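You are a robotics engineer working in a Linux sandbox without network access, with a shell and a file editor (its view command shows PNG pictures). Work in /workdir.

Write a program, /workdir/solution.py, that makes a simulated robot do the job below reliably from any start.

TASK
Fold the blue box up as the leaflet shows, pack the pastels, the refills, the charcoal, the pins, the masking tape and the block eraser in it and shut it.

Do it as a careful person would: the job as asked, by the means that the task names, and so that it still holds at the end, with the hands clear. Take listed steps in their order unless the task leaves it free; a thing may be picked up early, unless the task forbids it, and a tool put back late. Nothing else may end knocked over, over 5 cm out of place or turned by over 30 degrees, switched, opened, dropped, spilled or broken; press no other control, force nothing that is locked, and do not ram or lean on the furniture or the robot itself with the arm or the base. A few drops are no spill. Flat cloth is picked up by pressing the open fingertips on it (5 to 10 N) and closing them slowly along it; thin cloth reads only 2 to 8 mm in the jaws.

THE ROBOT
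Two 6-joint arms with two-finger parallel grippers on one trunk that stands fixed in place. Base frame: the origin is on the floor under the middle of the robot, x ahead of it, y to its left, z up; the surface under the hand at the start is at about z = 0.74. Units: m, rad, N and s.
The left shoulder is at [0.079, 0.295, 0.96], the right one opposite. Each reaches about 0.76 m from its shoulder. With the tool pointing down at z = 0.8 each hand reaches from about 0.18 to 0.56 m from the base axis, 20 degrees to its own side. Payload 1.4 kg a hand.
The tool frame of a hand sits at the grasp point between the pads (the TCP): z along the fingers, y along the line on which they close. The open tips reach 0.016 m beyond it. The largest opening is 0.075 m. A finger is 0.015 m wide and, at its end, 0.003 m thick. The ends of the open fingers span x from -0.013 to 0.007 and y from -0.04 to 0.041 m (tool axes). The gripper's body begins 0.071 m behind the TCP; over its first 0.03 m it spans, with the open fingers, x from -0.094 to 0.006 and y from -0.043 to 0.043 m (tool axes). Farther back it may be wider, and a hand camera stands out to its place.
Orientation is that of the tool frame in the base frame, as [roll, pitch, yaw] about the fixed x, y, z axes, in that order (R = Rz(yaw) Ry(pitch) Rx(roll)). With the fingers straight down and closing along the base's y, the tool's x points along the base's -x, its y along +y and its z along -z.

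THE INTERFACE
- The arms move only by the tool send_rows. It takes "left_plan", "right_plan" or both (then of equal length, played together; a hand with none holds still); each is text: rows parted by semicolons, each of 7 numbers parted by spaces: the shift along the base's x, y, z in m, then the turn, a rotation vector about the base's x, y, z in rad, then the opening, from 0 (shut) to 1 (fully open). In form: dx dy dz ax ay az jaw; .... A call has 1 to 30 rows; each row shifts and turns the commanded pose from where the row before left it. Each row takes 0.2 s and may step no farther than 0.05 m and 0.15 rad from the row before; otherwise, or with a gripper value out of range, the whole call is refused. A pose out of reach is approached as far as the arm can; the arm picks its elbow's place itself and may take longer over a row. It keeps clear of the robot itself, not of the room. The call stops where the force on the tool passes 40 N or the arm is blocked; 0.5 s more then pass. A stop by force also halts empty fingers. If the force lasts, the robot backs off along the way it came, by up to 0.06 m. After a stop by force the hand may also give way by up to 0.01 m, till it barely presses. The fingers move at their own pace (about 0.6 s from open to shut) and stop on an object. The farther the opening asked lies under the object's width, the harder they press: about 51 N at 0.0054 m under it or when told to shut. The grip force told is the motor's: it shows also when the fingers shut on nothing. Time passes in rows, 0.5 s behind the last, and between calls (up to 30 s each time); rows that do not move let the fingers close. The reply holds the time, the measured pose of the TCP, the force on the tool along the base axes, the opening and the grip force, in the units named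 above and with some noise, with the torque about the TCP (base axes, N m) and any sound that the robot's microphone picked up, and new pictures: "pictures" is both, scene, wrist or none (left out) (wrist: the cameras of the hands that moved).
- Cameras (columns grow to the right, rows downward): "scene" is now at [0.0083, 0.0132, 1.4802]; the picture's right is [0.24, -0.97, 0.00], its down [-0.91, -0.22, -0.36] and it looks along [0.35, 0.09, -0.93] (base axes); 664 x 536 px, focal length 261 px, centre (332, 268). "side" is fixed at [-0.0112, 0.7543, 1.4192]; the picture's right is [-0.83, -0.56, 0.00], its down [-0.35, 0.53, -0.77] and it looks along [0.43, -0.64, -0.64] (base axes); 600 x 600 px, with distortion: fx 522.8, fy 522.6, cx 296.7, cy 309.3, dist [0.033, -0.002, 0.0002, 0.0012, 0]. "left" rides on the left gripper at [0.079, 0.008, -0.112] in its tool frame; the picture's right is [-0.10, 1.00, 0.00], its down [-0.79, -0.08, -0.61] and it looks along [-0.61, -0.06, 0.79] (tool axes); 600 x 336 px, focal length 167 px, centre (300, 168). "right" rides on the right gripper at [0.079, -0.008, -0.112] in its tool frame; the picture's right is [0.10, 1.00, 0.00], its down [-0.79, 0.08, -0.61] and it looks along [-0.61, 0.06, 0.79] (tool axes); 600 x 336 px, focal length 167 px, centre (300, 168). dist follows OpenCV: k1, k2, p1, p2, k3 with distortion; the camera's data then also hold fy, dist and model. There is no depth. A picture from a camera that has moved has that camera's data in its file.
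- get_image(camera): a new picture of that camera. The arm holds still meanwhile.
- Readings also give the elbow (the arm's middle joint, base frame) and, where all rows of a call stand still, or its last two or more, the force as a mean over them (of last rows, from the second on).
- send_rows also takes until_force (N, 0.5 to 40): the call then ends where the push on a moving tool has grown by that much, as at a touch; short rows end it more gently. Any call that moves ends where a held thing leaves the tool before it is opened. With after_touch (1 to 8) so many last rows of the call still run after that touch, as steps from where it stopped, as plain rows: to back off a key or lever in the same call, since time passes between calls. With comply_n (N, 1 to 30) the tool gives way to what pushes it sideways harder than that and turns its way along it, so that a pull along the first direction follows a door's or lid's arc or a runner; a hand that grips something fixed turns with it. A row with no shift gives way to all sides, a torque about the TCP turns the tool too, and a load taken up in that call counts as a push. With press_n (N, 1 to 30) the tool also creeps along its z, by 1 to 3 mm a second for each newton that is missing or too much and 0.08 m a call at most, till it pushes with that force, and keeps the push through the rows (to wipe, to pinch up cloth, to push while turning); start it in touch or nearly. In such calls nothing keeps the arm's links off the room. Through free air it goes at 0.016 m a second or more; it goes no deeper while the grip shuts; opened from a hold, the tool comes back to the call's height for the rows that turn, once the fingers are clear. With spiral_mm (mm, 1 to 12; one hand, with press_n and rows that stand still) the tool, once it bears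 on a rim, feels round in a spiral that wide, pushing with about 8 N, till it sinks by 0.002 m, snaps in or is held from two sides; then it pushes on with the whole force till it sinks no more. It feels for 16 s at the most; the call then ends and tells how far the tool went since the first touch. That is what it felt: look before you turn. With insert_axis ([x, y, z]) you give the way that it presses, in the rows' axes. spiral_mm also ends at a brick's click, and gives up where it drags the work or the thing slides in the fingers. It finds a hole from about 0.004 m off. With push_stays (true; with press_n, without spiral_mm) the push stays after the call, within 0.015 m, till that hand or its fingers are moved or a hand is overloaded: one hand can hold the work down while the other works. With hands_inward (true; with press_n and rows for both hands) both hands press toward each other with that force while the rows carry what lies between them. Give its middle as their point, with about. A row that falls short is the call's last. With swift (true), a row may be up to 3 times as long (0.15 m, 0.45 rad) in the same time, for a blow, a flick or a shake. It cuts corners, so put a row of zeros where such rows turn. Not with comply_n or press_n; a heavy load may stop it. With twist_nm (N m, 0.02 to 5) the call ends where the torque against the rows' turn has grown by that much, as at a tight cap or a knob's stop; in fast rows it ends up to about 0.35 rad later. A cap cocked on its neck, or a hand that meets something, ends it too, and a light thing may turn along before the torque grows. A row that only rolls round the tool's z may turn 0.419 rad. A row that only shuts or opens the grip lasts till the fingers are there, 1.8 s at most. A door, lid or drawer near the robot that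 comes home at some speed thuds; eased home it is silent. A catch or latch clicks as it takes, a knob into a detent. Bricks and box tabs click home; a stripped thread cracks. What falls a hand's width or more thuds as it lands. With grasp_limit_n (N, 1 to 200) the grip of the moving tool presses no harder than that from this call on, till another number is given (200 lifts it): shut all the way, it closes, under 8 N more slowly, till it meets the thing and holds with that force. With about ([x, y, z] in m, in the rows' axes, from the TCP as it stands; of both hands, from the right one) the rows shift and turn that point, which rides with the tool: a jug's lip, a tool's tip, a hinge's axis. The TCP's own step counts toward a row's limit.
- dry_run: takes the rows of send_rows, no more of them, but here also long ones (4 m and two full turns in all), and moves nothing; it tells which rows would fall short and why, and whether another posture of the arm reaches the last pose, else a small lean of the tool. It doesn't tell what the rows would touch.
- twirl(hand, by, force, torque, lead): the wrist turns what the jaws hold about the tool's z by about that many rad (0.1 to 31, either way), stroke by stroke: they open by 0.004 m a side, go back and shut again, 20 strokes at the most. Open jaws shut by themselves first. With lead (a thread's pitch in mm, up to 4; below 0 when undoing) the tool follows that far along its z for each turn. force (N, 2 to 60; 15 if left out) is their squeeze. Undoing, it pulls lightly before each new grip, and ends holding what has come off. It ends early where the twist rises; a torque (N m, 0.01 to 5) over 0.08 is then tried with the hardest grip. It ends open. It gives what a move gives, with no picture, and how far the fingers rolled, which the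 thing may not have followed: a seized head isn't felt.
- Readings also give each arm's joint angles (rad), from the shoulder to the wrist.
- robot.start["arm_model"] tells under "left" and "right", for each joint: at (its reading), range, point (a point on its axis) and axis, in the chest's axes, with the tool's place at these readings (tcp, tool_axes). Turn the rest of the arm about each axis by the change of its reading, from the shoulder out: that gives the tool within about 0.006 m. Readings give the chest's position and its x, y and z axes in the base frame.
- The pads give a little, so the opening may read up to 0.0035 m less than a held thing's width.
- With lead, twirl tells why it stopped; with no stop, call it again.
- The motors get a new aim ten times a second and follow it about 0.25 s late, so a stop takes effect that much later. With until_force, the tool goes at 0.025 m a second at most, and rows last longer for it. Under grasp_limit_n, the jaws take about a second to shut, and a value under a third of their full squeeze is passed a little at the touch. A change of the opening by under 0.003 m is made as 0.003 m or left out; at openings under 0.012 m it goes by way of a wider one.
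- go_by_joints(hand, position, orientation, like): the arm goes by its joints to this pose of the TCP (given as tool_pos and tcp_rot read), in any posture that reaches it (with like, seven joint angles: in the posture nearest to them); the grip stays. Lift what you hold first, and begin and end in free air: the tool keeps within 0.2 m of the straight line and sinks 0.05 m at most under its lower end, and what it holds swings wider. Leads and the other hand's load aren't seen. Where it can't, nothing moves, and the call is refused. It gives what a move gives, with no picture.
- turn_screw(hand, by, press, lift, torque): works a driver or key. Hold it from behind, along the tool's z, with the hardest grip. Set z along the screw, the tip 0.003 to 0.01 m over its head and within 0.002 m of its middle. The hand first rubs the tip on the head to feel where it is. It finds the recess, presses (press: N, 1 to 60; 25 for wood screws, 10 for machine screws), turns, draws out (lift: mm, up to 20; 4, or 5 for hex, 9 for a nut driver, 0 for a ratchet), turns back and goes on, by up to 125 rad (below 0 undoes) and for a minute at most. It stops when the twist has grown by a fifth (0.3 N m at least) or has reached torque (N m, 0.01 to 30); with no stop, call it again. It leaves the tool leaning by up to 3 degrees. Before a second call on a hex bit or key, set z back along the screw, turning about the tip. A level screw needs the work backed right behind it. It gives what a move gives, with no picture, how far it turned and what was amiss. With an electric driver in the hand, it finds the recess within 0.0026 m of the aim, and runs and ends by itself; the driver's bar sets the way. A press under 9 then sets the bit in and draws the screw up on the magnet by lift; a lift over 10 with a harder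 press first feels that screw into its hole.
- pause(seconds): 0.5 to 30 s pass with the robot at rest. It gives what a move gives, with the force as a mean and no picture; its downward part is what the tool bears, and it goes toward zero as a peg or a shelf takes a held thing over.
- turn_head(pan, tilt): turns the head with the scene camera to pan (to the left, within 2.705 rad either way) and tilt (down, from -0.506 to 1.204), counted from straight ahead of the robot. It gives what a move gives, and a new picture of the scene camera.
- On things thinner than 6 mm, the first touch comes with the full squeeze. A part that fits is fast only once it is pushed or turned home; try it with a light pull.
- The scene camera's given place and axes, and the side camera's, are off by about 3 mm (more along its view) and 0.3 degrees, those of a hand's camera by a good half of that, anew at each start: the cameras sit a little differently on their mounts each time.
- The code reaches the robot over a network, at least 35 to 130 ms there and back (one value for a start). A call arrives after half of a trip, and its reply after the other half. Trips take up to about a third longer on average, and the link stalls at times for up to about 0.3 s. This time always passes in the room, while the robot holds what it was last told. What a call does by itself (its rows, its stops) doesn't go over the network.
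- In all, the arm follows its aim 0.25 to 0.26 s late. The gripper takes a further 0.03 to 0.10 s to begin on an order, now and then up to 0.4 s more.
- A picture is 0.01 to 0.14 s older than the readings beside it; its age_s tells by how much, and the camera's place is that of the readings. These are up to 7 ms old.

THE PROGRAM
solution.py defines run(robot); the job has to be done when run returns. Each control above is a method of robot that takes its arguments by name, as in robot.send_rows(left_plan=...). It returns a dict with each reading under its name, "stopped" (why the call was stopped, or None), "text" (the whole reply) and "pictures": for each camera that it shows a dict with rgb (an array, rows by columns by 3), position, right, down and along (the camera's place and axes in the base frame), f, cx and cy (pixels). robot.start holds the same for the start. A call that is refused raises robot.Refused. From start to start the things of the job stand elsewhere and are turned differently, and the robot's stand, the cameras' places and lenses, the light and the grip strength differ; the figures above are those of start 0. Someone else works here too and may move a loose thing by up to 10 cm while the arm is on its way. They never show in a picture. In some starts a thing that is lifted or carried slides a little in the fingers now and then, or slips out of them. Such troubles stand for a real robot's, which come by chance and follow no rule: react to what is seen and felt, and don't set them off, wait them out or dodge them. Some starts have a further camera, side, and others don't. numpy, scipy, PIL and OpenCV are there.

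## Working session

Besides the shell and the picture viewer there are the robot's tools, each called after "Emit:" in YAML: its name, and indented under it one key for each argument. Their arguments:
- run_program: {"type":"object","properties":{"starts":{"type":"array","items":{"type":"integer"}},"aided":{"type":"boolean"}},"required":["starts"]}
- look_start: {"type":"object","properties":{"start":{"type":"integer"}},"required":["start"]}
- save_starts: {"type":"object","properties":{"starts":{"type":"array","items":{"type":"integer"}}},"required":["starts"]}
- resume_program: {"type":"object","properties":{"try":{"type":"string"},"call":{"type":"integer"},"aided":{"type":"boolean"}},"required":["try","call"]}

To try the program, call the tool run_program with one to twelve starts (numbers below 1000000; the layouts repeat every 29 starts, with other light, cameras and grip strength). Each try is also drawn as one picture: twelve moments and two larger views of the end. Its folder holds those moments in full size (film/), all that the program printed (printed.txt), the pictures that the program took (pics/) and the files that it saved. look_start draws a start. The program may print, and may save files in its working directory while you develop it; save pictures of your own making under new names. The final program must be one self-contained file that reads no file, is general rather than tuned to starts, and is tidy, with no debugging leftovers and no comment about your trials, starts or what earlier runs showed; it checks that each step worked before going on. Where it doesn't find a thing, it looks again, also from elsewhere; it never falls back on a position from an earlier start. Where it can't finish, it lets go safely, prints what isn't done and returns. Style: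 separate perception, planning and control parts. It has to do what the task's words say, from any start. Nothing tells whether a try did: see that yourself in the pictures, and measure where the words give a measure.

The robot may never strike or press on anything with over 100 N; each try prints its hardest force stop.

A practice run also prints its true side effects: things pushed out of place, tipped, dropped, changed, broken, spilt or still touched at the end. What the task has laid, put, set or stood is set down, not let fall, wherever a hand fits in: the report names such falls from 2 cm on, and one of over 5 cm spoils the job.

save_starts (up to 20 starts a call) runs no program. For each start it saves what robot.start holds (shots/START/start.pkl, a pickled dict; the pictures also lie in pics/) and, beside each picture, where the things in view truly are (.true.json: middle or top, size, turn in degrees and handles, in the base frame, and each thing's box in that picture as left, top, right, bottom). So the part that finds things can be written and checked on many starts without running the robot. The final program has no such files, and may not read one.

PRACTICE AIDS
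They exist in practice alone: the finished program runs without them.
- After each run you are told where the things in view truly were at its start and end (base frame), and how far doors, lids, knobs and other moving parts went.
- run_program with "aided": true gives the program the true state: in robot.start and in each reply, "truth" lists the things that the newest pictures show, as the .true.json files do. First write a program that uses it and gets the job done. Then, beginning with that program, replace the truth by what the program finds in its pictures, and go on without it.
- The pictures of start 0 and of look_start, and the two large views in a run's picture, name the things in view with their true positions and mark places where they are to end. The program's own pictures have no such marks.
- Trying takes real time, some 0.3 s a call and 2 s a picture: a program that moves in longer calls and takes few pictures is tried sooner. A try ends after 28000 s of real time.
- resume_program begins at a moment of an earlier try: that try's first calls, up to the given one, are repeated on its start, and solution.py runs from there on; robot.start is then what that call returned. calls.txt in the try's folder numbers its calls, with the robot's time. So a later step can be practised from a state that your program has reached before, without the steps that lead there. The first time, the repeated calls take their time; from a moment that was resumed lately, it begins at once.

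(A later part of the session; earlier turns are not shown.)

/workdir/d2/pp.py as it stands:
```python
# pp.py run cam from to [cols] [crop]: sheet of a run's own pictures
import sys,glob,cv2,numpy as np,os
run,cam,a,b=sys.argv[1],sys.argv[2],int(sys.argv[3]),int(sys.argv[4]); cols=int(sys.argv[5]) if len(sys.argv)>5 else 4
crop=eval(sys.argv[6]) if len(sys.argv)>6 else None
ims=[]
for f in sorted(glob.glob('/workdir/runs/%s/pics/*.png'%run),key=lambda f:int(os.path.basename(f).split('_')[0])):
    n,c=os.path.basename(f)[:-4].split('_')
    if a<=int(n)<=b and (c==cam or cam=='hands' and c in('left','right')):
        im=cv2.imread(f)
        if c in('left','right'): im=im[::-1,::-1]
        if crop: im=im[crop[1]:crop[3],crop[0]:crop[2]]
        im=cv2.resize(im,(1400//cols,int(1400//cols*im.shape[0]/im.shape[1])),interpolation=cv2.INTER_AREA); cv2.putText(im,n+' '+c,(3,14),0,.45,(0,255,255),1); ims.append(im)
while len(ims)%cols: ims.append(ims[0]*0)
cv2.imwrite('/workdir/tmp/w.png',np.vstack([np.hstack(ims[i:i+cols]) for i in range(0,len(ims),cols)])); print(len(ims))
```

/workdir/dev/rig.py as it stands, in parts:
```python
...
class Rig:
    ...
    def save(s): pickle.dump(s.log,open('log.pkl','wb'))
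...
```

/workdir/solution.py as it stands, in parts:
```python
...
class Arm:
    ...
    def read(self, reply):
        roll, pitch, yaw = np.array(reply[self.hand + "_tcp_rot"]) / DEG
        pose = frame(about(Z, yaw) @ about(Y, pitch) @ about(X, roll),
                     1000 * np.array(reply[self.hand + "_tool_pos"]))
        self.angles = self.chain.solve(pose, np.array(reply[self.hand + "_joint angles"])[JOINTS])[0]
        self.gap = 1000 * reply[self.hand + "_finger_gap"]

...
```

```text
truly, at the start (base frame, m): blue box middle [0.499, -0.008, 0.741], turned 2.0 degrees; pastels middle [0.362, 0.369, 0.753], turned -64.0 degrees; blue box inside top [0.499, -0.006, 0.743], turned 2.0 degrees; refills middle [0.41, -0.303, 0.753], turned -89.0 degrees; charcoal middle [0.441, 0.4, 0.753], turned -74.0 degrees; pins middle [0.495, -0.307, 0.753], turned -99.0 degrees; masking tape middle [0.52, 0.431, 0.754], turned -65.0 degrees; block eraser middle [0.58, -0.311, 0.753], turned -90.0 degrees; blue box left front ear middle [0.383, -0.113, 0.741], turned to -0.0 degrees (shut 90.0, open 0.0); blue box left side middle [0.379, -0.013, 0.741], turned to 0.0 degrees (shut 90.0, open 0.0); blue box left lid wing middle [0.381, 0.181, 0.741], turned to 0.0 degrees (shut 90.0, open 0.0); blue box left back ear middle [0.375, 0.084, 0.741], turned to 0.0 degrees (shut 90.0, open 0.0); blue box front wall middle [0.503, -0.106, 0.741], turned to -0.0 degrees (shut 90.0, open 0.0); blue box wall top middle [0.504, -0.132, 0.741], turned to -0.0 degrees (shut 90.0, open 0.0); blue box inner wall middle [0.505, -0.159, 0.741], turned to 0.0 degrees (shut 90.0, open 0.0); blue box lid middle [0.491, 0.182, 0.741], turned to 0.0 degrees (shut 90.0, open 0.0)
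truly, at the end (base frame, m): blue box middle [0.356, -0.07, 0.741], turned -8.0 degrees; blue box inside top [0.357, -0.068, 0.743], turned -8.0 degrees; refills middle [0.393, -0.091, 0.751], turned -8.0 degrees; charcoal middle [0.312, -0.093, 0.751], turned -9.0 degrees; pins middle [0.415, -0.05, 0.751], turned -107.0 degrees; masking tape middle [0.373, -0.028, 0.752], turned -71.0 degrees; block eraser middle [0.393, -0.115, 0.751], turned -4.0 degrees; felt pad middle [0.441, 0.4, 0.742], turned -68.0 degrees; cork pad middle [0.495, -0.307, 0.742], turned -93.0 degrees; blue box wall top middle [0.347, -0.14, 0.789], turned to 90.3 degrees (shut 90.0, open 0.0); blue box front wall middle [0.346, -0.144, 0.765], turned to 89.4 degrees (shut 90.0, open 0.0); blue box left front ear middle [0.28, -0.131, 0.765], turned to 89.6 degrees (shut 90.0, open 0.0); blue box inner wall middle [0.347, -0.137, 0.765], turned to 88.8 degrees (shut 90.0, open 0.0); blue box lid flap middle [0.348, -0.132, 0.767], turned to 85.9 degrees (shut 90.0, open 0.0); blue box right front ear middle [0.413, -0.15, 0.765], turned to 89.6 degrees (shut 90.0, open 0.0)
truly, parts that move: blue box left front ear turns from 90 (shut) to 0 (open) degrees: -0 at the start, -49.5 to 145.7 on the way, 89.6 at the end; blue box left side turns from 90 (shut) to 0 (open) degrees: 0 at the start, 0 to 153.9 on the way, 89.7 at the end; blue box left lid wing turns from 90 (shut) to 0 (open) degrees: 0 at the start, 0 to 152.8 on the way, 88.6 at the end; blue box left back ear turns from 90 (shut) to 0 (open) degrees: 0 at the start, -50 to 157.5 on the way, 89.4 at the end; blue box front wall turns from 90 (shut) to 0 (open) degrees: -0 at the start, -0.4 to 90.5 on the way, 89.4 at the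 end; blue box wall top turns from 90 (shut) to 0 (open) degrees: -0 at the start, -1.3 to 95.2 on the way, 90.3 at the end; blue box inner wall turns from 90 (shut) to 0 (open) degrees: 0 at the start, -13.3 to 113.4 on the way, 88.8 at the end; blue box lid turns from 90 (shut) to 0 (open) degrees: 0 at the start, -0.2 to 95 on the way, 93.7 at the end
The box is packed and shut.

start 359: the program ran to its end; ended at 2054 s after 900 calls; force stops 0; side effects: none; picture: runs/141_start359/film.png
truly, at the start (base frame, m): blue box middle [0.442, -0.112, 0.741], turned 6.0 degrees; pastels middle [0.335, 0.273, 0.753], turned -92.0 degrees; blue box inside top [0.442, -0.111, 0.743], turned 6.0 degrees; refills middle [0.307, -0.39, 0.753], turned -79.0 degrees; charcoal middle [0.42, 0.265, 0.753], turned -102.0 degrees; pins middle [0.392, -0.38, 0.753], turned -89.0 degrees; masking tape middle [0.504, 0.256, 0.754], turned -93.0 degrees; block eraser middle [0.476, -0.37, 0.753], turned -80.0 degrees; blue box left lid wing middle [0.311, 0.067, 0.741], turned to 0.0 degrees (shut 90.0, open 0.0); blue box left side middle [0.323, -0.126, 0.741], turned to 0.0 degrees (shut 90.0, open 0.0); blue box lid middle [0.421, 0.077, 0.741], turned to 0.0 degrees (shut 90.0, open 0.0); blue box lid flap middle [0.411, 0.164, 0.741], turned to 0.0 degrees (shut 90.0, open 0.0); blue box left front ear middle [0.334, -0.225, 0.741], turned to -0.0 degrees (shut 90.0, open 0.0); blue box left back ear middle [0.312, -0.029, 0.741], turned to 0.0 degrees (shut 90.0, open 0.0); blue box back wall middle [0.431, -0.015, 0.741], turned to -0.0 degrees (shut 90.0, open 0.0); blue box front wall middle [0.453, -0.21, 0.741], turned to -0.0 degrees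 (shut 90.0, open 0.0)
truly, at the end (base frame, m): blue box middle [0.391, -0.126, 0.741], turned 4.0 degrees; pastels middle [0.342, -0.107, 0.751], turned 5.0 degrees; blue box inside top [0.391, -0.124, 0.743], turned 4.0 degrees; refills middle [0.433, -0.139, 0.751], turned 5.0 degrees; charcoal middle [0.351, -0.157, 0.751], turned 5.0 degrees; pins middle [0.446, -0.093, 0.751], turned -85.0 degrees; masking tape middle [0.4, -0.081, 0.752], turned -86.0 degrees; block eraser middle [0.436, -0.161, 0.751], turned 6.0 degrees; cork pad middle [0.392, -0.379, 0.742], turned -83.0 degrees; felt pad middle [0.419, 0.286, 0.742], turned -92.0 degrees; blue box left front ear middle [0.329, -0.202, 0.765], turned to 89.6 degrees (shut 90.0, open 0.0); blue box wall top middle [0.397, -0.197, 0.788], turned to 92.9 degrees (shut 90.0, open 0.0); blue box front wall middle [0.397, -0.2, 0.765], turned to 89.4 degrees (shut 90.0, open 0.0); blue box inner wall middle [0.396, -0.193, 0.765], turned to 86.2 degrees (shut 90.0, open 0.0); blue box lid flap middle [0.396, -0.189, 0.768], turned to 86.2 degrees (shut 90.0, open 0.0); blue box left side middle [0.295, -0.133, 0.765], turned to 89.7 degrees (shut 90.0, open 0.0)
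truly, parts that move: blue box left lid wing turns from 90 (shut) to 0 (open) degrees: 0 at the start, 0 to 152.5 on the way, 88.5 at the end; blue box left side turns from 90 (shut) to 0 (open) degrees: 0 at the start, 0 to 147.5 on the way, 89.7 at the end; blue box lid turns from 90 (shut) to 0 (open) degrees: 0 at the start, -0.3 to 95.2 on the way, 93.4 at the end; blue box lid flap turns from 90 (shut) to 0 (open) degrees: 0 at the start, 0 to 140.2 on the way, 86.2 at the end; blue box left front ear turns from 90 (shut) to 0 (open) degrees: -0 at the start, -26.8 to 145.9 on the way, 89.6 at the end; blue box left back ear turns from 90 (shut) to 0 (open) degrees: 0 at the start, -27.2 to 156.4 on the way, 89.8 at the end; blue box back wall turns from 90 (shut) to 0 (open) degrees: -0 at the start, -1 to 90.6 on the way, 87.6 at the end; blue box front wall turns from 90 (shut) to 0 (open) degrees: -0 at the start, -0.3 to 90.5 on the way, 89.4 at the end
The box is packed and shut.

start 360: the program ran to its end; ended at 1477 s after 677 calls; force stops 0; side effects: none; picture: runs/141_start360/film.png
truly, at the start (base frame, m): blue box middle [0.494, -0.007, 0.741], turned 9.0 degrees; pastels middle [0.398, 0.354, 0.753], turned -83.0 degrees; blue box inside top [0.493, -0.005, 0.743], turned 9.0 degrees; refills middle [0.422, -0.255, 0.753], turned -165.0 degrees; charcoal middle [0.483, 0.359, 0.753], turned -93.0 degrees; pins middle [0.439, -0.338, 0.753], turned -175.0 degrees; masking tape middle [0.568, 0.364, 0.754], turned -84.0 degrees; block eraser middle [0.456, -0.421, 0.753], turned -166.0 degrees; blue box left front ear middle [0.391, -0.125, 0.741], turned to -0.0 degrees (shut 90.0, open 0.0); blue box left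 side middle [0.375, -0.026, 0.741], turned to 0.0 degrees (shut 90.0, open 0.0); blue box left lid wing middle [0.354, 0.166, 0.741], turned to 0.0 degrees (shut 90.0, open 0.0); blue box left back ear middle [0.36, 0.07, 0.741], turned to 0.0 degrees (shut 90.0, open 0.0); blue box front wall middle [0.509, -0.104, 0.741], turned to -0.0 degrees (shut 90.0, open 0.0); blue box lid middle [0.463, 0.181, 0.741], turned to 0.0 degrees (shut 90.0, open 0.0); blue box wall top middle [0.514, -0.13, 0.741], turned to -0.0 degrees (shut 90.0, open 0.0); blue box inner wall middle [0.518, -0.156, 0.741], turned to 0.0 degrees (shut 90.0, open 0.0)
truly, at the end (base frame, m): blue box middle [0.471, -0.094, 0.741], turned 10.0 degrees; pastels middle [0.422, -0.08, 0.751], turned 10.0 degrees; blue box inside top [0.471, -0.093, 0.743], turned 10.0 degrees; refills middle [0.512, -0.102, 0.751], turned -170.0 degrees; charcoal middle [0.435, -0.129, 0.751], turned -170.0 degrees; pins middle [0.524, -0.057, 0.751], turned -158.0 degrees; masking tape middle [0.48, -0.047, 0.752], turned -78.0 degrees; block eraser middle [0.518, -0.128, 0.751], turned 11.0 degrees; cork pad middle [0.429, -0.36, 0.742], turned -162.0 degrees; felt pad middle [0.483, 0.368, 0.742], turned -90.0 degrees; blue box left front ear middle [0.417, -0.176, 0.765], turned to 89.6 degrees (shut 90.0, open 0.0); blue box wall top middle [0.483, -0.164, 0.788], turned to 94.2 degrees (shut 90.0, open 0.0); blue box left side middle [0.376, -0.111, 0.765], turned to 89.7 degrees (shut 90.0, open 0.0); blue box left lid wing middle [0.379, -0.106, 0.769], turned to 89.3 degrees (shut 90.0, open 0.0); blue box front wall middle [0.484, -0.168, 0.765], turned to 89.5 degrees (shut 90.0, open 0.0); blue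 box inner wall middle [0.483, -0.161, 0.765], turned to 86.3 degrees (shut 90.0, open 0.0)
truly, parts that move: blue box left front ear turns from 90 (shut) to 0 (open) degrees: -0 at the start, -23.8 to 146.1 on the way, 89.6 at the end; blue box left side turns from 90 (shut) to 0 (open) degrees: 0 at the start, 0 to 146.5 on the way, 89.7 at the end; blue box left lid wing turns from 90 (shut) to 0 (open) degrees: 0 at the start, 0 to 154.2 on the way, 89.3 at the end; blue box left back ear turns from 90 (shut) to 0 (open) degrees: 0 at the start, -24.2 to 156.5 on the way, 89.5 at the end; blue box front wall turns from 90 (shut) to 0 (open) degrees: -0 at the start, -0.2 to 90.5 on the way, 89.5 at the end; blue box lid turns from 90 (shut) to 0 (open) degrees: 0 at the start, -0.2 to 95.2 on the way, 93.9 at the end; blue box wall top turns from 90 (shut) to 0 (open) degrees: -0 at the start, -5.7 to 109.3 on the way, 94.2 at the end; blue box inner wall turns from 90 (shut) to 0 (open) degrees: 0 at the start, 0 to 112.6 on the way, 86.3 at the end
The box is packed and shut.

start 361: the program ran to its end; ended at 1859 s after 862 calls; force stops 0; side effects: none; picture: runs/141_start361/film.png
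truly, at the start (base frame, m): blue box middle [0.424, -0.102, 0.741], turned -13.0 degrees; pastels middle [0.472, 0.266, 0.753], turned 94.0 degrees; blue box inside top [0.424, -0.1, 0.743], turned -13.0 degrees; refills middle [0.271, -0.377, 0.753], turned -87.0 degrees; charcoal middle [0.387, 0.266, 0.753], turned 84.0 degrees; pins middle [0.356, -0.379, 0.753], turned -97.0 degrees; masking tape middle [0.302, 0.265, 0.754], turned 93.0 degrees; block eraser middle [0.441, -0.381, 0.753], turned -88.0 degrees; blue box left back ear middle [0.329, 0.019, 0.741], turned to 0.0 degrees (shut 90.0, open 0.0); blue box left lid wing middle [0.36, 0.111, 0.741], turned to 0.0 degrees (shut 90.0, open 0.0); blue box left side middle [0.307, -0.075, 0.741], turned to 0.0 degrees (shut 90.0, open 0.0); blue box left front ear middle [0.285, -0.173, 0.741], turned to -0.0 degrees (shut 90.0, open 0.0); blue box inner wall middle [0.39, -0.249, 0.741], turned to 0.0 degrees (shut 90.0, open 0.0); blue box wall top middle [0.396, -0.224, 0.741], turned to -0.0 degrees (shut 90.0, open 0.0); blue box front wall middle [0.402, -0.197, 0.741], turned to -0.0 degrees (shut 90.0, open 0.0); blue box back wall middle [0.446, -0.007, 0.741], turned to -0.0 degrees (shut 90.0, open 0.0)
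truly, at the end (base frame, m): blue box middle [0.371, -0.086, 0.741], turned 1.0 degrees; pastels middle [0.322, -0.064, 0.751], turned 1.0 degrees; blue box inside top [0.371, -0.085, 0.743], turned 1.0 degrees; refills middle [0.411, -0.101, 0.751], turned 2.0 degrees; charcoal middle [0.342, -0.115, 0.751], turned 1.0 degrees; pins middle [0.429, -0.058, 0.751], turned -127.0 degrees; masking tape middle [0.38, -0.045, 0.752], turned 92.0 degrees; block eraser middle [0.413, -0.128, 0.751], turned 2.0 degrees; cork pad middle [0.356, -0.379, 0.742], turned -91.0 degrees; felt pad middle [0.39, 0.271, 0.742], turned 88.0 degrees; blue box left front ear middle [0.304, -0.158, 0.765], turned to 89.6 degrees (shut 90.0, open 0.0); blue box wall top middle [0.372, -0.157, 0.788], turned to 91.4 degrees (shut 90.0, open 0.0); rocker button middle [0.53, -0.53, 0.748], turned -90.0 degrees; blue box front wall middle [0.372, -0.161, 0.765], turned to 89.4 degrees (shut 90.0, open 0.0); blue box inner wall middle [0.372, -0.153, 0.765], turned to 87.8 degrees (shut 90.0, open 0.0); blue box lid flap middle [0.372, -0.149, 0.77], turned to 87.0 degrees (shut 90.0, open 0.0)
truly, parts that move: blue box left back ear turns from 90 (shut) to 0 (open) degrees: 0 at the start, -27.8 to 156.4 on the way, 89.4 at the end; blue box left lid wing turns from 90 (shut) to 0 (open) degrees: 0 at the start, 0 to 150.8 on the way, 87.7 at the end; blue box left side turns from 90 (shut) to 0 (open) degrees: 0 at the start, 0 to 147.9 on the way, 89.6 at the end; blue box left front ear turns from 90 (shut) to 0 (open) degrees: -0 at the start, -27.8 to 146.5 on the way, 89.6 at the end; blue box inner wall turns from 90 (shut) to 0 (open) degrees: 0 at the start, 0 to 116.7 on the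 way, 87.8 at the end; blue box wall top turns from 90 (shut) to 0 (open) degrees: -0 at the start, -2.5 to 92.7 on the way, 91.4 at the end; blue box front wall turns from 90 (shut) to 0 (open) degrees: -0 at the start, -0.5 to 90.5 on the way, 89.4 at the end; blue box back wall turns from 90 (shut) to 0 (open) degrees: -0 at the start, -0.8 to 90.6 on the way, 87.3 at the end
The box is packed and shut.

start 362: the program ran to its end; ended at 1652 s after 764 calls; force stops 0; side effects: none; picture: runs/141_start362/film.png
truly, at the start (base frame, m): blue box middle [0.481, 0.011, 0.741], turned 3.0 degrees; pastels middle [0.65, 0.409, 0.753], turned 94.0 degrees; blue box inside top [0.481, 0.013, 0.743], turned 3.0 degrees; refills middle [0.379, -0.25, 0.753], turned -91.0 degrees; charcoal middle [0.565, 0.409, 0.753], turned 84.0 degrees; pins middle [0.464, -0.258, 0.753], turned -101.0 degrees; masking tape middle [0.48, 0.41, 0.754], turned 93.0 degrees; block eraser middle [0.549, -0.266, 0.753], turned -92.0 degrees; blue box left front ear middle [0.367, -0.096, 0.741], turned to -0.0 degrees (shut 90.0, open 0.0); blue box left side middle [0.361, 0.004, 0.741], turned to 0.0 degrees (shut 90.0, open 0.0); blue box front wall middle [0.487, -0.087, 0.741], turned to -0.0 degrees (shut 90.0, open 0.0); blue box wall top middle [0.488, -0.114, 0.741], turned to -0.0 degrees (shut 90.0, open 0.0); blue box inner wall middle [0.49, -0.14, 0.741], turned to 0.0 degrees (shut 90.0, open 0.0); blue box left lid wing middle [0.361, 0.198, 0.741], turned to 0.0 degrees (shut 90.0, open 0.0); blue box left back ear middle [0.356, 0.101, 0.741], turned to 0.0 degrees (shut 90.0, open 0.0); cork pad middle [0.464, -0.258, 0.742], turned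 -95.0 degrees
truly, at the end (base frame, m): blue box middle [0.373, -0.057, 0.741], turned -8.0 degrees; pastels middle [0.328, -0.033, 0.751], turned 172.0 degrees; blue box inside top [0.373, -0.055, 0.743], turned -8.0 degrees; refills middle [0.413, -0.077, 0.751], turned -7.0 degrees; charcoal middle [0.326, -0.079, 0.751], turned 172.0 degrees; pins middle [0.435, -0.039, 0.751], turned -109.0 degrees; masking tape middle [0.39, -0.017, 0.752], turned 83.0 degrees; block eraser middle [0.408, -0.102, 0.751], turned -6.0 degrees; cork pad middle [0.464, -0.258, 0.742], turned -95.0 degrees; blue box wall top middle [0.364, -0.127, 0.789], turned to 88.6 degrees (shut 90.0, open 0.0); felt pad middle [0.565, 0.409, 0.742], turned 90.0 degrees; blue box left front ear middle [0.297, -0.118, 0.765], turned to 89.6 degrees (shut 90.0, open 0.0); blue box front wall middle [0.363, -0.13, 0.765], turned to 89.4 degrees (shut 90.0, open 0.0); blue box inner wall middle [0.364, -0.123, 0.766], turned to 90.5 degrees (shut 90.0, open 0.0); blue box lid flap middle [0.365, -0.119, 0.77], turned to 87.0 degrees (shut 90.0, open 0.0); blue box right front ear middle [0.431, -0.136, 0.765], turned to 89.6 degrees (shut 90.0, open 0.0)
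truly, parts that move: blue box left front ear turns from 90 (shut) to 0 (open) degrees: -0 at the start, -34.8 to 145.9 on the way, 89.6 at the end; blue box left side turns from 90 (shut) to 0 (open) degrees: 0 at the start, 0 to 150 on the way, 89.5 at the end; blue box front wall turns from 90 (shut) to 0 (open) degrees: -0 at the start, -0.5 to 90.5 on the way, 89.4 at the end; blue box wall top turns from 90 (shut) to 0 (open) degrees: -0 at the start, -0 to 90.3 on the way, 88.6 at the end; blue box inner wall turns from 90 (shut) to 0 (open) degrees: 0 at the start, -0.1 to 114.7 on the way, 90.5 at the end; blue box left lid wing turns from 90 (shut) to 0 (open) degrees: 0 at the start, 0 to 154.5 on the way, 89.1 at the end; blue box left back ear turns from 90 (shut) to 0 (open) degrees: 0 at the start, -21.1 to 156.6 on the way, 89.4 at the end; blue box lid flap turns from 90 (shut) to 0 (open) degrees: 0 at the start, 0 to 141.7 on the way, 87 at the end
The box is packed and shut.

start 363: the program ran to its end; ended at 1555 s after 731 calls; force stops 0; side effects: none; picture: runs/141_start363/film.png
truly, at the start (base frame, m): blue box middle [0.461, -0.035, 0.741], turned 5.0 degrees; pastels middle [0.296, 0.383, 0.753], turned -89.0 degrees; blue box inside top [0.461, -0.033, 0.743], turned 5.0 degrees; refills middle [0.513, -0.318, 0.753], turned -76.0 degrees; charcoal middle [0.381, 0.378, 0.753], turned -99.0 degrees; pins middle [0.597, -0.304, 0.753], turned -86.0 degrees; masking tape middle [0.466, 0.373, 0.754], turned -90.0 degrees; block eraser middle [0.681, -0.289, 0.753], turned -77.0 degrees; felt pad middle [0.381, 0.378, 0.742], turned -93.0 degrees; blue box lid flap middle [0.435, 0.242, 0.741], turned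 to 0.0 degrees (shut 90.0, open 0.0); blue box left lid wing middle [0.334, 0.147, 0.741], turned to 0.0 degrees (shut 90.0, open 0.0); square button middle [0.58, -0.485, 0.748], turned -90.0 degrees; rocker button middle [0.58, -0.43, 0.748], turned -90.0 degrees; blue box left front ear middle [0.351, -0.145, 0.741], turned to -0.0 degrees (shut 90.0, open 0.0); blue box lid middle [0.443, 0.155, 0.741], turned to 0.0 degrees (shut 90.0, open 0.0); handset back shell middle [0.553, -0.64, 0.75], turned -90.0 degrees
truly, at the end (base frame, m): blue box middle [0.381, -0.088, 0.741], turned 8.0 degrees; pastels middle [0.332, -0.074, 0.751], turned 8.0 degrees; blue box inside top [0.38, -0.086, 0.743], turned 8.0 degrees; refills middle [0.423, -0.097, 0.751], turned 8.0 degrees; charcoal middle [0.344, -0.122, 0.751], turned 8.0 degrees; pins middle [0.433, -0.052, 0.751], turned 161.0 degrees; masking tape middle [0.387, -0.045, 0.752], turned -82.0 degrees; block eraser middle [0.427, -0.121, 0.751], turned 10.0 degrees; felt pad middle [0.381, 0.378, 0.742], turned -93.0 degrees; blue box left front ear middle [0.323, -0.167, 0.765], turned to 89.6 degrees (shut 90.0, open 0.0); blue box wall top middle [0.39, -0.158, 0.789], turned to 88.3 degrees (shut 90.0, open 0.0); blue box front wall middle [0.391, -0.162, 0.765], turned to 89.4 degrees (shut 90.0, open 0.0); blue box inner wall middle [0.39, -0.155, 0.766], turned to 90.8 degrees (shut 90.0, open 0.0); blue box lid flap middle [0.389, -0.15, 0.77], turned to 87.1 degrees (shut 90.0, open 0.0); rocker button middle [0.58, -0.43, 0.748], turned -90.0 degrees; blue box left side middle [0.285, -0.101, 0.765], turned to 89.6 degrees (shut 90.0, open 0.0)
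truly, parts that move: blue box lid flap turns from 90 (shut) to 0 (open) degrees: 0 at the start, 0 to 143.3 on the way, 87.1 at the end; blue box left lid wing turns from 90 (shut) to 0 (open) degrees: 0 at the start, 0 to 156.4 on the way, 90.4 at the end; blue box left front ear turns from 90 (shut) to 0 (open) degrees: -0 at the start, -36.8 to 145.6 on the way, 89.6 at the end; blue box lid turns from 90 (shut) to 0 (open) degrees: 0 at the start, -0.2 to 94 on the way, 92.4 at the end; blue box front wall turns from 90 (shut) to 0 (open) degrees: -0 at the start, -0.2 to 90.5 on the way, 89.4 at the end; blue box wall top turns from 90 (shut) to 0 (open) degrees: -0 at the start, -3.8 to 90.3 on the way, 88.3 at the end; blue box inner wall turns from 90 (shut) to 0 (open) degrees: 0 at the start, -0.1 to 110.5 on the way, 90.8 at the end; blue box back wall turns from 90 (shut) to 0 (open) degrees: -0 at the start, -0.8 to 90.6 on the way, 87.3 at the end
The box is packed and shut.
```

```bash
cd /workdir; cmp solution.py solution_140.py && echo same; ls runs/141_start352/pics/*.png | xargs -n1 basename | sort -n | tail -75 | tr '\n' ' '; echo; for s in 355 357 358; do ls runs/141_start$s/pics/*.png | xargs -n1 basename | sort -n | tail -20 | tr '\n' ' '; echo; done; tail -3 runs/141_start352/calls.txt; grep -v -E 's (send_rows|get_image|turn_head)$' runs/141_start352/calls.txt | tail -8 | cut -c1-200
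```

```text
same
712_scene.png 713_scene.png 715_left.png 722_left.png 728_left.png 731_scene.png 732_scene.png 734_right.png 736_right.png 742_right.png 748_right.png 750_scene.png 751_scene.png 753_left.png 757_left.png 763_left.png 769_left.png 771_scene.png 772_scene.png 774_right.png 777_right.png 783_right.png 789_right.png 792_left.png 794_left.png 796_left.png 798_left.png 801_right.png 803_right.png 813_left.png 816_right.png 822_left.png 833_left.png 836_right.png 842_left.png 852_left.png 855_right.png 860_left.png 869_right.png 873_right.png 875_right.png 880_left.png 888_right.png 892_right.png 895_right.png 901_right.png 903_scene.png 904_scene.png 906_right.png 912_left.png 922_right.png 928_right.png 930_right.png 935_left.png 944_right.png 952_right.png 959_left.png 969_right.png 973_right.png 975_right.png 980_left.png 988_right.png 992_right.png 994_right.png 1001_right.png 1003_scene.png 1004_scene.png 1006_right.png 1011_left.png 1020_right.png 1026_right.png 1028_right.png 1033_left.png 1042_right.png 1048_right.png 
726_left.png 729_right.png 731_right.png 738_left.png 748_left.png 751_right.png 757_left.png 765_left.png 768_right.png 774_left.png 782_right.png 791_scene.png 792_scene.png 794_right.png 796_right.png 806_left.png 809_right.png 819_left.png 821_scene.png 822_scene.png 
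772_left.png 775_right.png 781_left.png 791_left.png 794_right.png 799_left.png 808_left.png 811_right.png 816_left.png 822_right.png 824_right.png 834_scene.png 835_scene.png 837_left.png 840_right.png 850_right.png 852_right.png 862_left.png 864_scene.png 865_scene.png 
816_right.png 818_right.png 820_right.png 825_left.png 836_left.png 839_right.png 844_left.png 852_left.png 855_right.png 860_left.png 867_right.png 875_scene.png 876_scene.png 878_right.png 880_right.png 889_right.png 891_right.png 901_left.png 903_scene.png 904_scene.png 
987 2166.9 s send_rows
988 2166.9 s get_image
989 2171.0 s send_rows
892 1975.4 s go_by_joints
```

```bash
cd /workdir && cmp solution.py solution_140.py && echo same && python3 d2/pp.py 141_start352 hands 852 901 4; ls runs/141_start352 | head; python3 - <<'E'
from PIL import Image
ims=[]
for s,n in ((355,768),(357,811),(358,855)):
    im=Image.open(f'runs/141_start{s}/pics/{n}_right.png').rotate(180)
    ims.append(im.resize((900,504)))
W=Image.new('RGB',(900,504*3))
for i,im in enumerate(ims): W.paste(im,(0,504*i))
W.save('tmp/contents3.png')
E
```

```text
same
12
calls.txt
film
film.png
pics
printed.txt
solution.py
```

View /workdir/tmp/w.png

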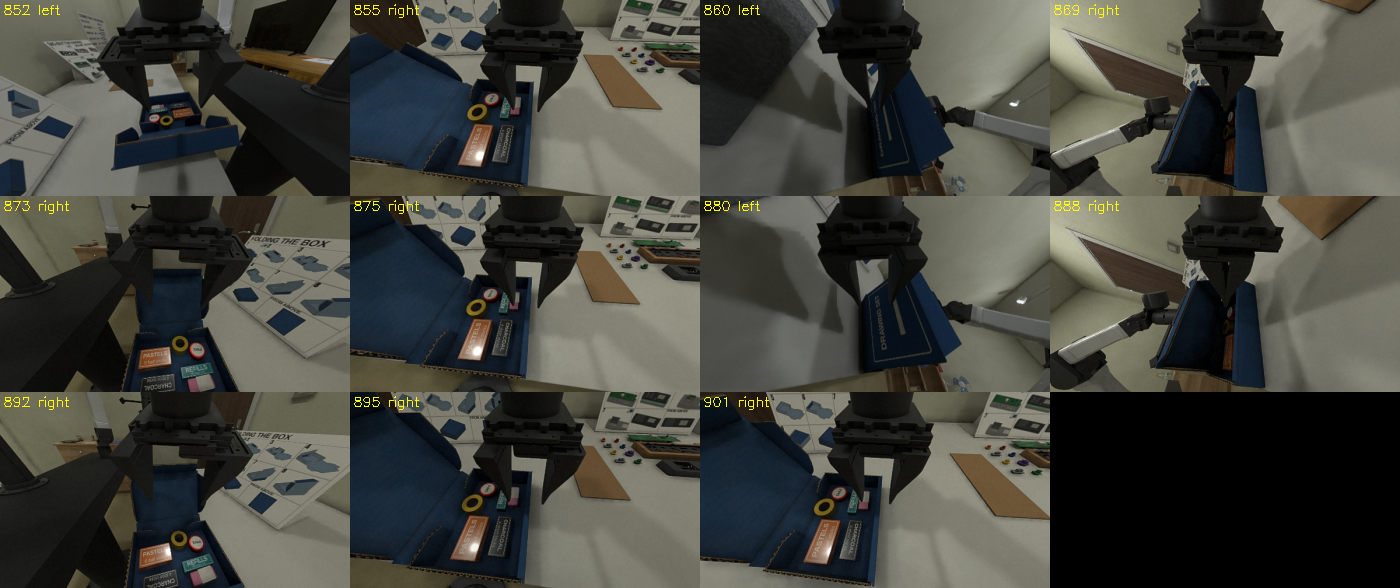

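View /workdir/tmp/contents3.png

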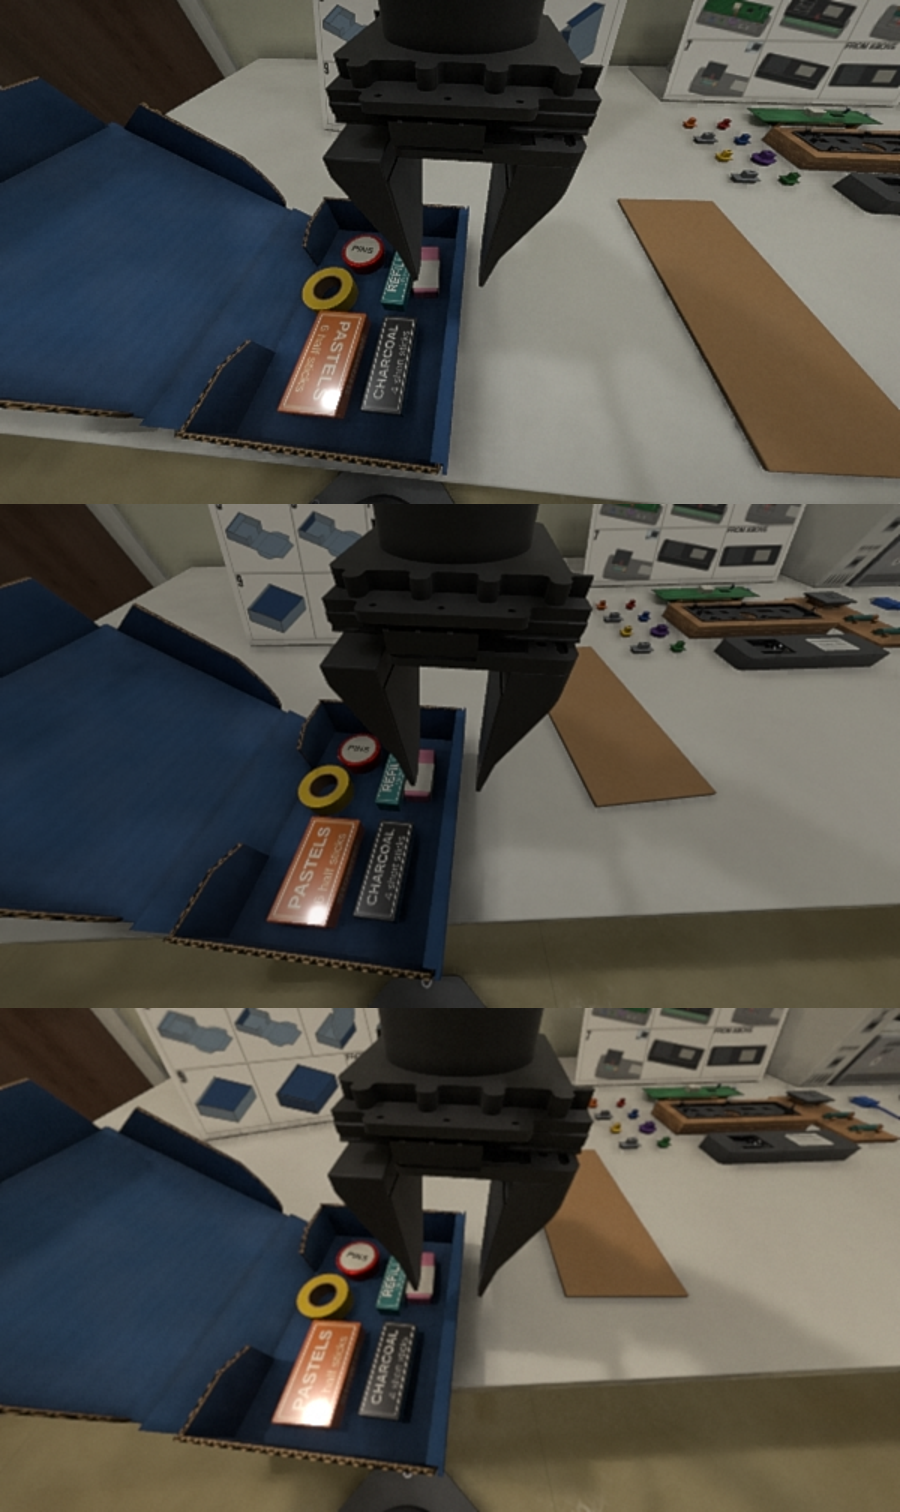

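```bash
cd /workdir && tail -40 runs/141_start352/printed.txt; ls runs/141_start352/film
```

```text
Not done: shut the lid; leave the pads in their places
00_0s.png
01_90s.png
02_329s.png
03_604s.png
04_955s.png
05_1246s.png
06_1389s.png
07_1471s.png
08_1564s.png
09_1772s.png
10_2086s.png
11_2171s.png
```

```bash
cd /workdir && python3 - <<'E'
from PIL import Image
import glob
a=Image.open('runs/141_start352/pics/869_right.png').rotate(180).resize((1200,672))
fs=sorted(glob.glob('runs/141_start351/pics/*_right.png'), key=lambda p:int(p.split('/')[-1].split('_')[0]))
print([f.split('/')[-1] for f in fs[-14:]])
b=Image.open('runs/141_start352/pics/888_right.png').rotate(180).resize((1200,672))
W=Image.new('RGB',(1200,1344)); W.paste(a,(0,0)); W.paste(b,(0,672)); W.save('tmp/w2.png')
E
grep -n "def close_lid" -A95 solution.py | head -190; sed -n 852,893p runs/141_start352/calls.txt | cut -c1-170
```

```text
[]
2873:def close_lid(cell):
2874-    way = prepare(cell, lid_ways(LidClose, cell.box.angles, (0, 10)))
2875-    hold_front_wall(cell, way)
2876-    cell.approach("left", way.start())
2877-    cell.place("left", way.spanning(way.back, way.lid, out=12))
2878-    cell.holds.clear()
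2879-    cell.go_both(way.raising(), step=15)
2880-    cell.go_both(way.handing_over(), dwell=1)
2881-    cell.go_both(way.lowering(), step=10, dwell=1)
2882-    cell.place("right", *way.withdrawing())
2883-    cell.belief.expect_angles({"back": 88, "lid": way.AJAR, "flap": way.flap}, 4)
2884-    for _ in range(3):      # a lid that lags would carry its flap over the right hand's fingers
2885-        cell.look("right", 6, ranges={"lid": (36, 84, 8)})
2886-        lag = 88 + way.AJAR - cell.box.angles["back"] - cell.box.angles["lid"]
2887-        if lag > 16:
2888-            raise Trouble("the lid has met something")
2889-        if lag < 1.5:
2890-            break
2891-        way = replace(way, extra=min(way.extra + 1.3 * lag, 14))
2892-        cell.go("left", way.lowering()[-1][0], dwell=1)
2893-    way = replace(way, flap=cell.box.angles["flap"])
2894-    cell.go_both([way.ready()], dwell=1)
2895-    for hand in HANDS:
2896-        cell.rig.settle(hand)
2897-    cell.go_both(way.tucking(), step=8, dwell=1)
2898-    cell.go_both(way.pressing(), step=10, dwell=1)
2899-    cell.go_both([(way.spanning(90, 90).shifted(0, 15, 30).opened(OPEN), way.pointing((-110, 90)))])
2900-    cell.belief.expect_angles({"back": 89, "lid": 91, "flap": 88}, 5)
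2901-    cell.find_box(LID_RANGES, swing=15)     # a lid that has sprung open would be in a hand's way
2902-
2903-
2904-def push_pad(cell, pad, home):
2905-    if not cell.packed:
2906-        cell.find_items(ITEMS[0])
2907-    way = cell.planner.pad_push(pad, home, cell.spots)
2908-    if not way:
2909-        raise Trouble("no hand gets at the pad")
2910-    hand = way.hand
2911-    cell.travel({hand: way.pose(0, HOVER).on(cell.box)})
2912-    cell.place(hand, way.pose(0, 30), way.pose(0, 13), step=25)
2913-    cell.touch(hand, way.pose())
2914-    cell.go(hand, way.pose(press=8), step=4)
2915-    cell.go(hand, *way.pushing(8), step=10, turn=0.05, dwell=1)
2916-    cell.go(hand, way.pose(1, 15), way.pose(1, HOVER), step=20)
2917-
2918-
2919-def come_over(cell, item, sure):
2920-    """Bring a hand right over an item.  Returns the way to stow it, with the grasp where the item lies."""
2921-    for _ in range(3):
2922-        ways = cell.planner.stows(item, cell.spots) or cell.planner.stows(item, cell.spots, wedge=6)
2923-        if not ways:
2924-            raise Trouble(f"no hand gets at the {item.name}")
2925-        way, planned = prepare(cell, ways), cell.spots[item]
2926-        cell.park(OTHER[way.hand])
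2927-        cell.travel({way.hand: replace(way.grasp, spot=planned).above().on(cell.box)})
2928-        if not cell.see_item(cell.view(way.hand), item, planned) and not sure:
2929-            break
2930-        if max(offset(item, cell.spots[item], planned)) < 15:
2931-            return replace(way, grasp=replace(way.grasp, spot=cell.spots[item]))
2932-    raise Trouble(f"no sign of the {item.name}")
2933-
2934-
2935-def fetch(cell, item, grasp, sure):
2936-    """Take an item up.  Returns the gap of the fingers on it."""
2937-    hand, around = grasp.hand, grasp.pose(grasp.spare)
2938-    cell.place(hand, around.shifted(z=HOVER - 20), around.shifted(z=20))
2939-    if item in cell.loose and not sure:
2940-        seen = locate_item(cell.view(hand), item, cell.ground, cell.loose[item])
2941-        if seen is not None and (abs(invert(cell.loose[item]) @ seen)[:2, 3] > (16, grasp.spare / 2 + 2)).any():
2942-            raise Trouble(f"the {item.name} is no longer between the fingers")
2943-    cell.go(hand, around, step=8, dwell=1)
2944-    if apply(cell.tool(hand), TIP)[2] > apply(around.pose, TIP)[2] + 5:
2945-        raise Trouble("a finger has landed on something")
2946-    cell.go(hand, grasp.pose(4), dwell=1)
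2947-    cell.go(hand, grasp.pose(4).opened(0), sudden=True, dwell=5, grasp_limit_n=15)
2948-    gap = cell.rig.arms[hand].gap
2949-    if not item.size[2] - 5 < gap < grasp.width + 6:
2950-        raise Trouble(f"the fingers have no proper hold of the {item.name}")
2951-    cell.go(hand, grasp.pose(4).opened(0).shifted(z=HOVER), step=18, carrying=True)
2952-    return gap
2953-
2954-
2955-def set_down(cell, hand, waypoint, gap):
2956-    """Lower what the fingers hold at this gap, and let go of it."""
2957-    held = waypoint.opened(0)
2958-    cell.place(hand, held.shifted(z=HOVER - 15), held.shifted(z=24), step=18, carrying=True)
2959-    if cell.rig.arms[hand].gap < gap - 6:
2960-        raise Slipped("the fingers are empty")
2961-    cell.go(hand, held, step=6, dwell=2)
2962-    cell.release(hand, waypoint)
2963-    cell.go(hand, waypoint.shifted(z=25), waypoint.shifted(z=HOVER - 12), waypoint.shifted(z=HOVER).opened(OPEN),
2964-            step=18, dwell=2)
2965-
2966-
2967-def stow(cell, item, sure):
2968-    """Sure: its spot has been seen twice, so glare in the hand's camera is no reason to stop."""
852 1903.4 s send_rows
853 1903.4 s get_image
854 1904.9 s send_rows
855 1905.9 s send_rows
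856 1906.8 s send_rows
857 1909.2 s send_rows
858 1912.4 s send_rows
859 1914.0 s send_rows
860 1915.5 s send_rows
861 1916.5 s send_rows
862 1917.5 s send_rows
863 1917.5 s get_image
864 1919.7 s send_rows
865 1923.5 s send_rows
866 1925.7 s send_rows
867 1929.3 s send_rows
868 1933.3 s send_rows
869 1933.5 s get_image
870 1937.7 s send_rows
871 1937.8 s get_image
872 1939.0 s send_rows
873 1940.6 s send_rows
874 1941.4 s send_rows
875 1945.2 s send_rows
876 1945.2 s get_image
877 1946.7 s send_rows
878 1947.7 s send_rows
879 1948.6 s send_rows
880 1951.0 s send_rows
881 1954.2 s send_rows
882 1955.8 s send_rows
883 1957.4 s send_rows
884 1958.3 s send_rows
885 1958.4 s get_image
886 1960.6 s send_rows
887 1964.6 s send_rows
888 1966.6 s send_rows
889 1970.0 s send_rows
890 1971.6 s send_rows
891 1974.6 s send_rows
892 1975.4 s go_by_joints
893 1975.4 s get_image
```

View /workdir/tmp/w2.png

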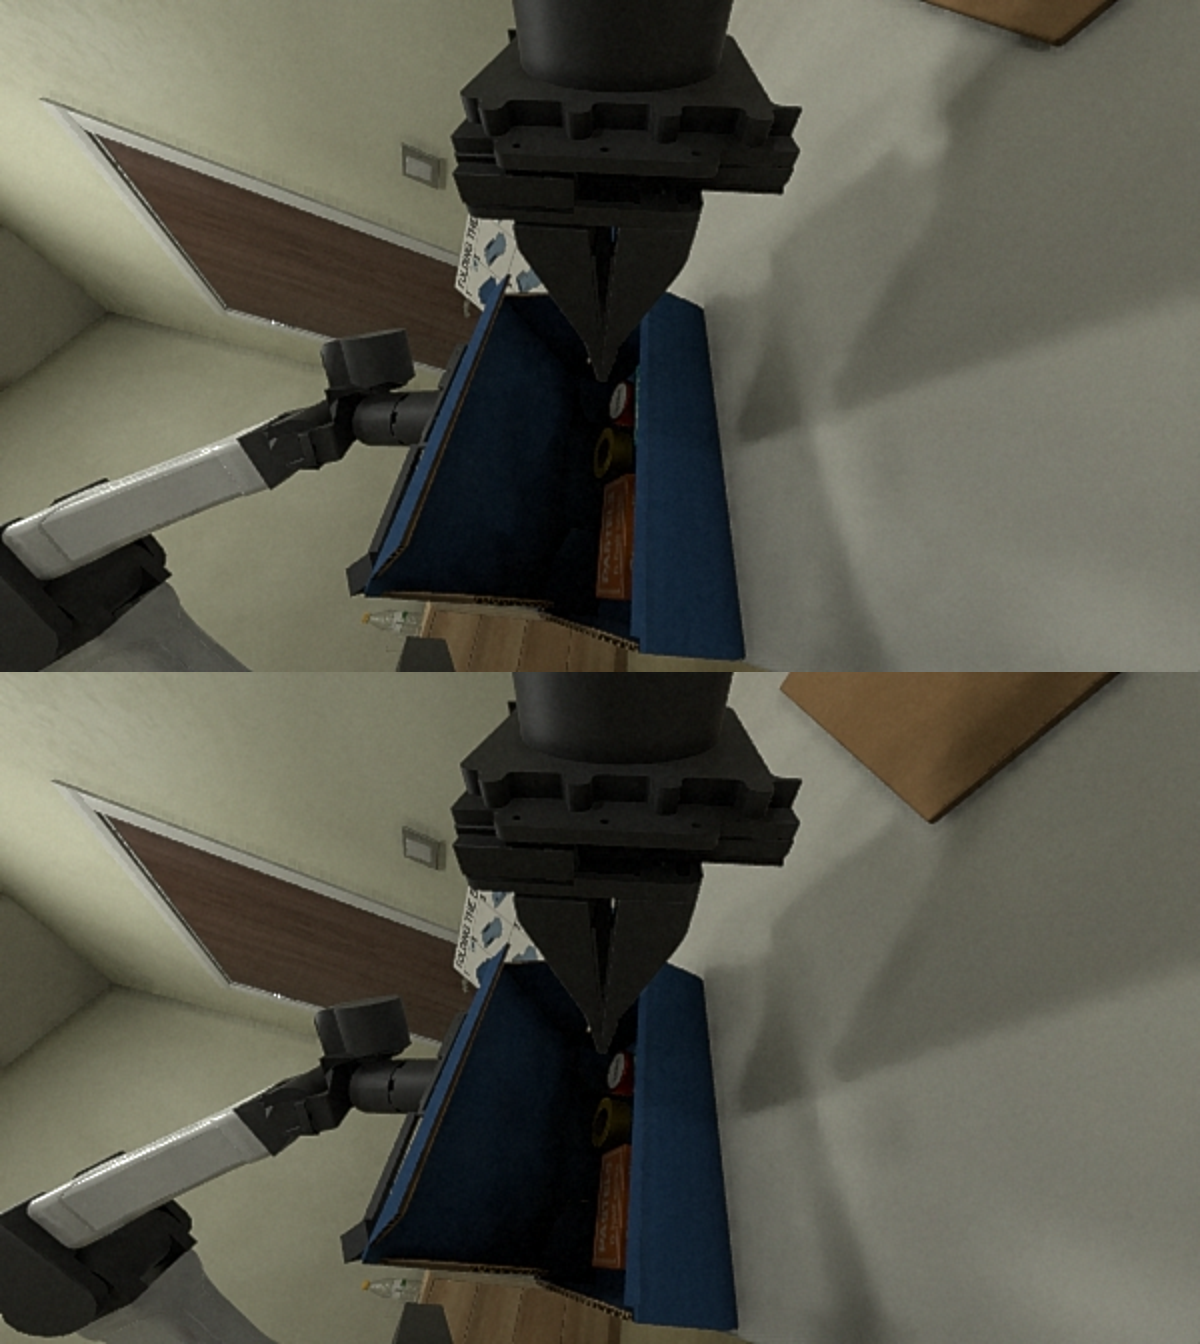

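```bash
cd /workdir && python3 - <<'E'
from PIL import Image, ImageEnhance
import numpy as np
W=Image.new('RGB',(1400,700))
for i,n in enumerate((869,888)):
    a=np.asarray(Image.open(f'runs/141_start352/pics/{n}_right.png').convert('RGB').rotate(180)).astype(float)/255
    im=Image.fromarray((a**0.5*255).astype('uint8')).crop((200,196,340,336)).resize((700,700),Image.LANCZOS)
    W.paste(im,(700*i,0))
W.save('tmp/w3.png')
E
python3 -c "import ast;ast.parse(open('solution.py').read());import solution;print('ok',callable(solution.run))"; cmp solution.py runs/141_start352/solution.py && echo "same as tried"; grep -nE "open\(|pickle|truth|imread|np\.load" solution.py | head; wc -l solution.py
```

```text
ok True
same as tried
3196 solution.py
```

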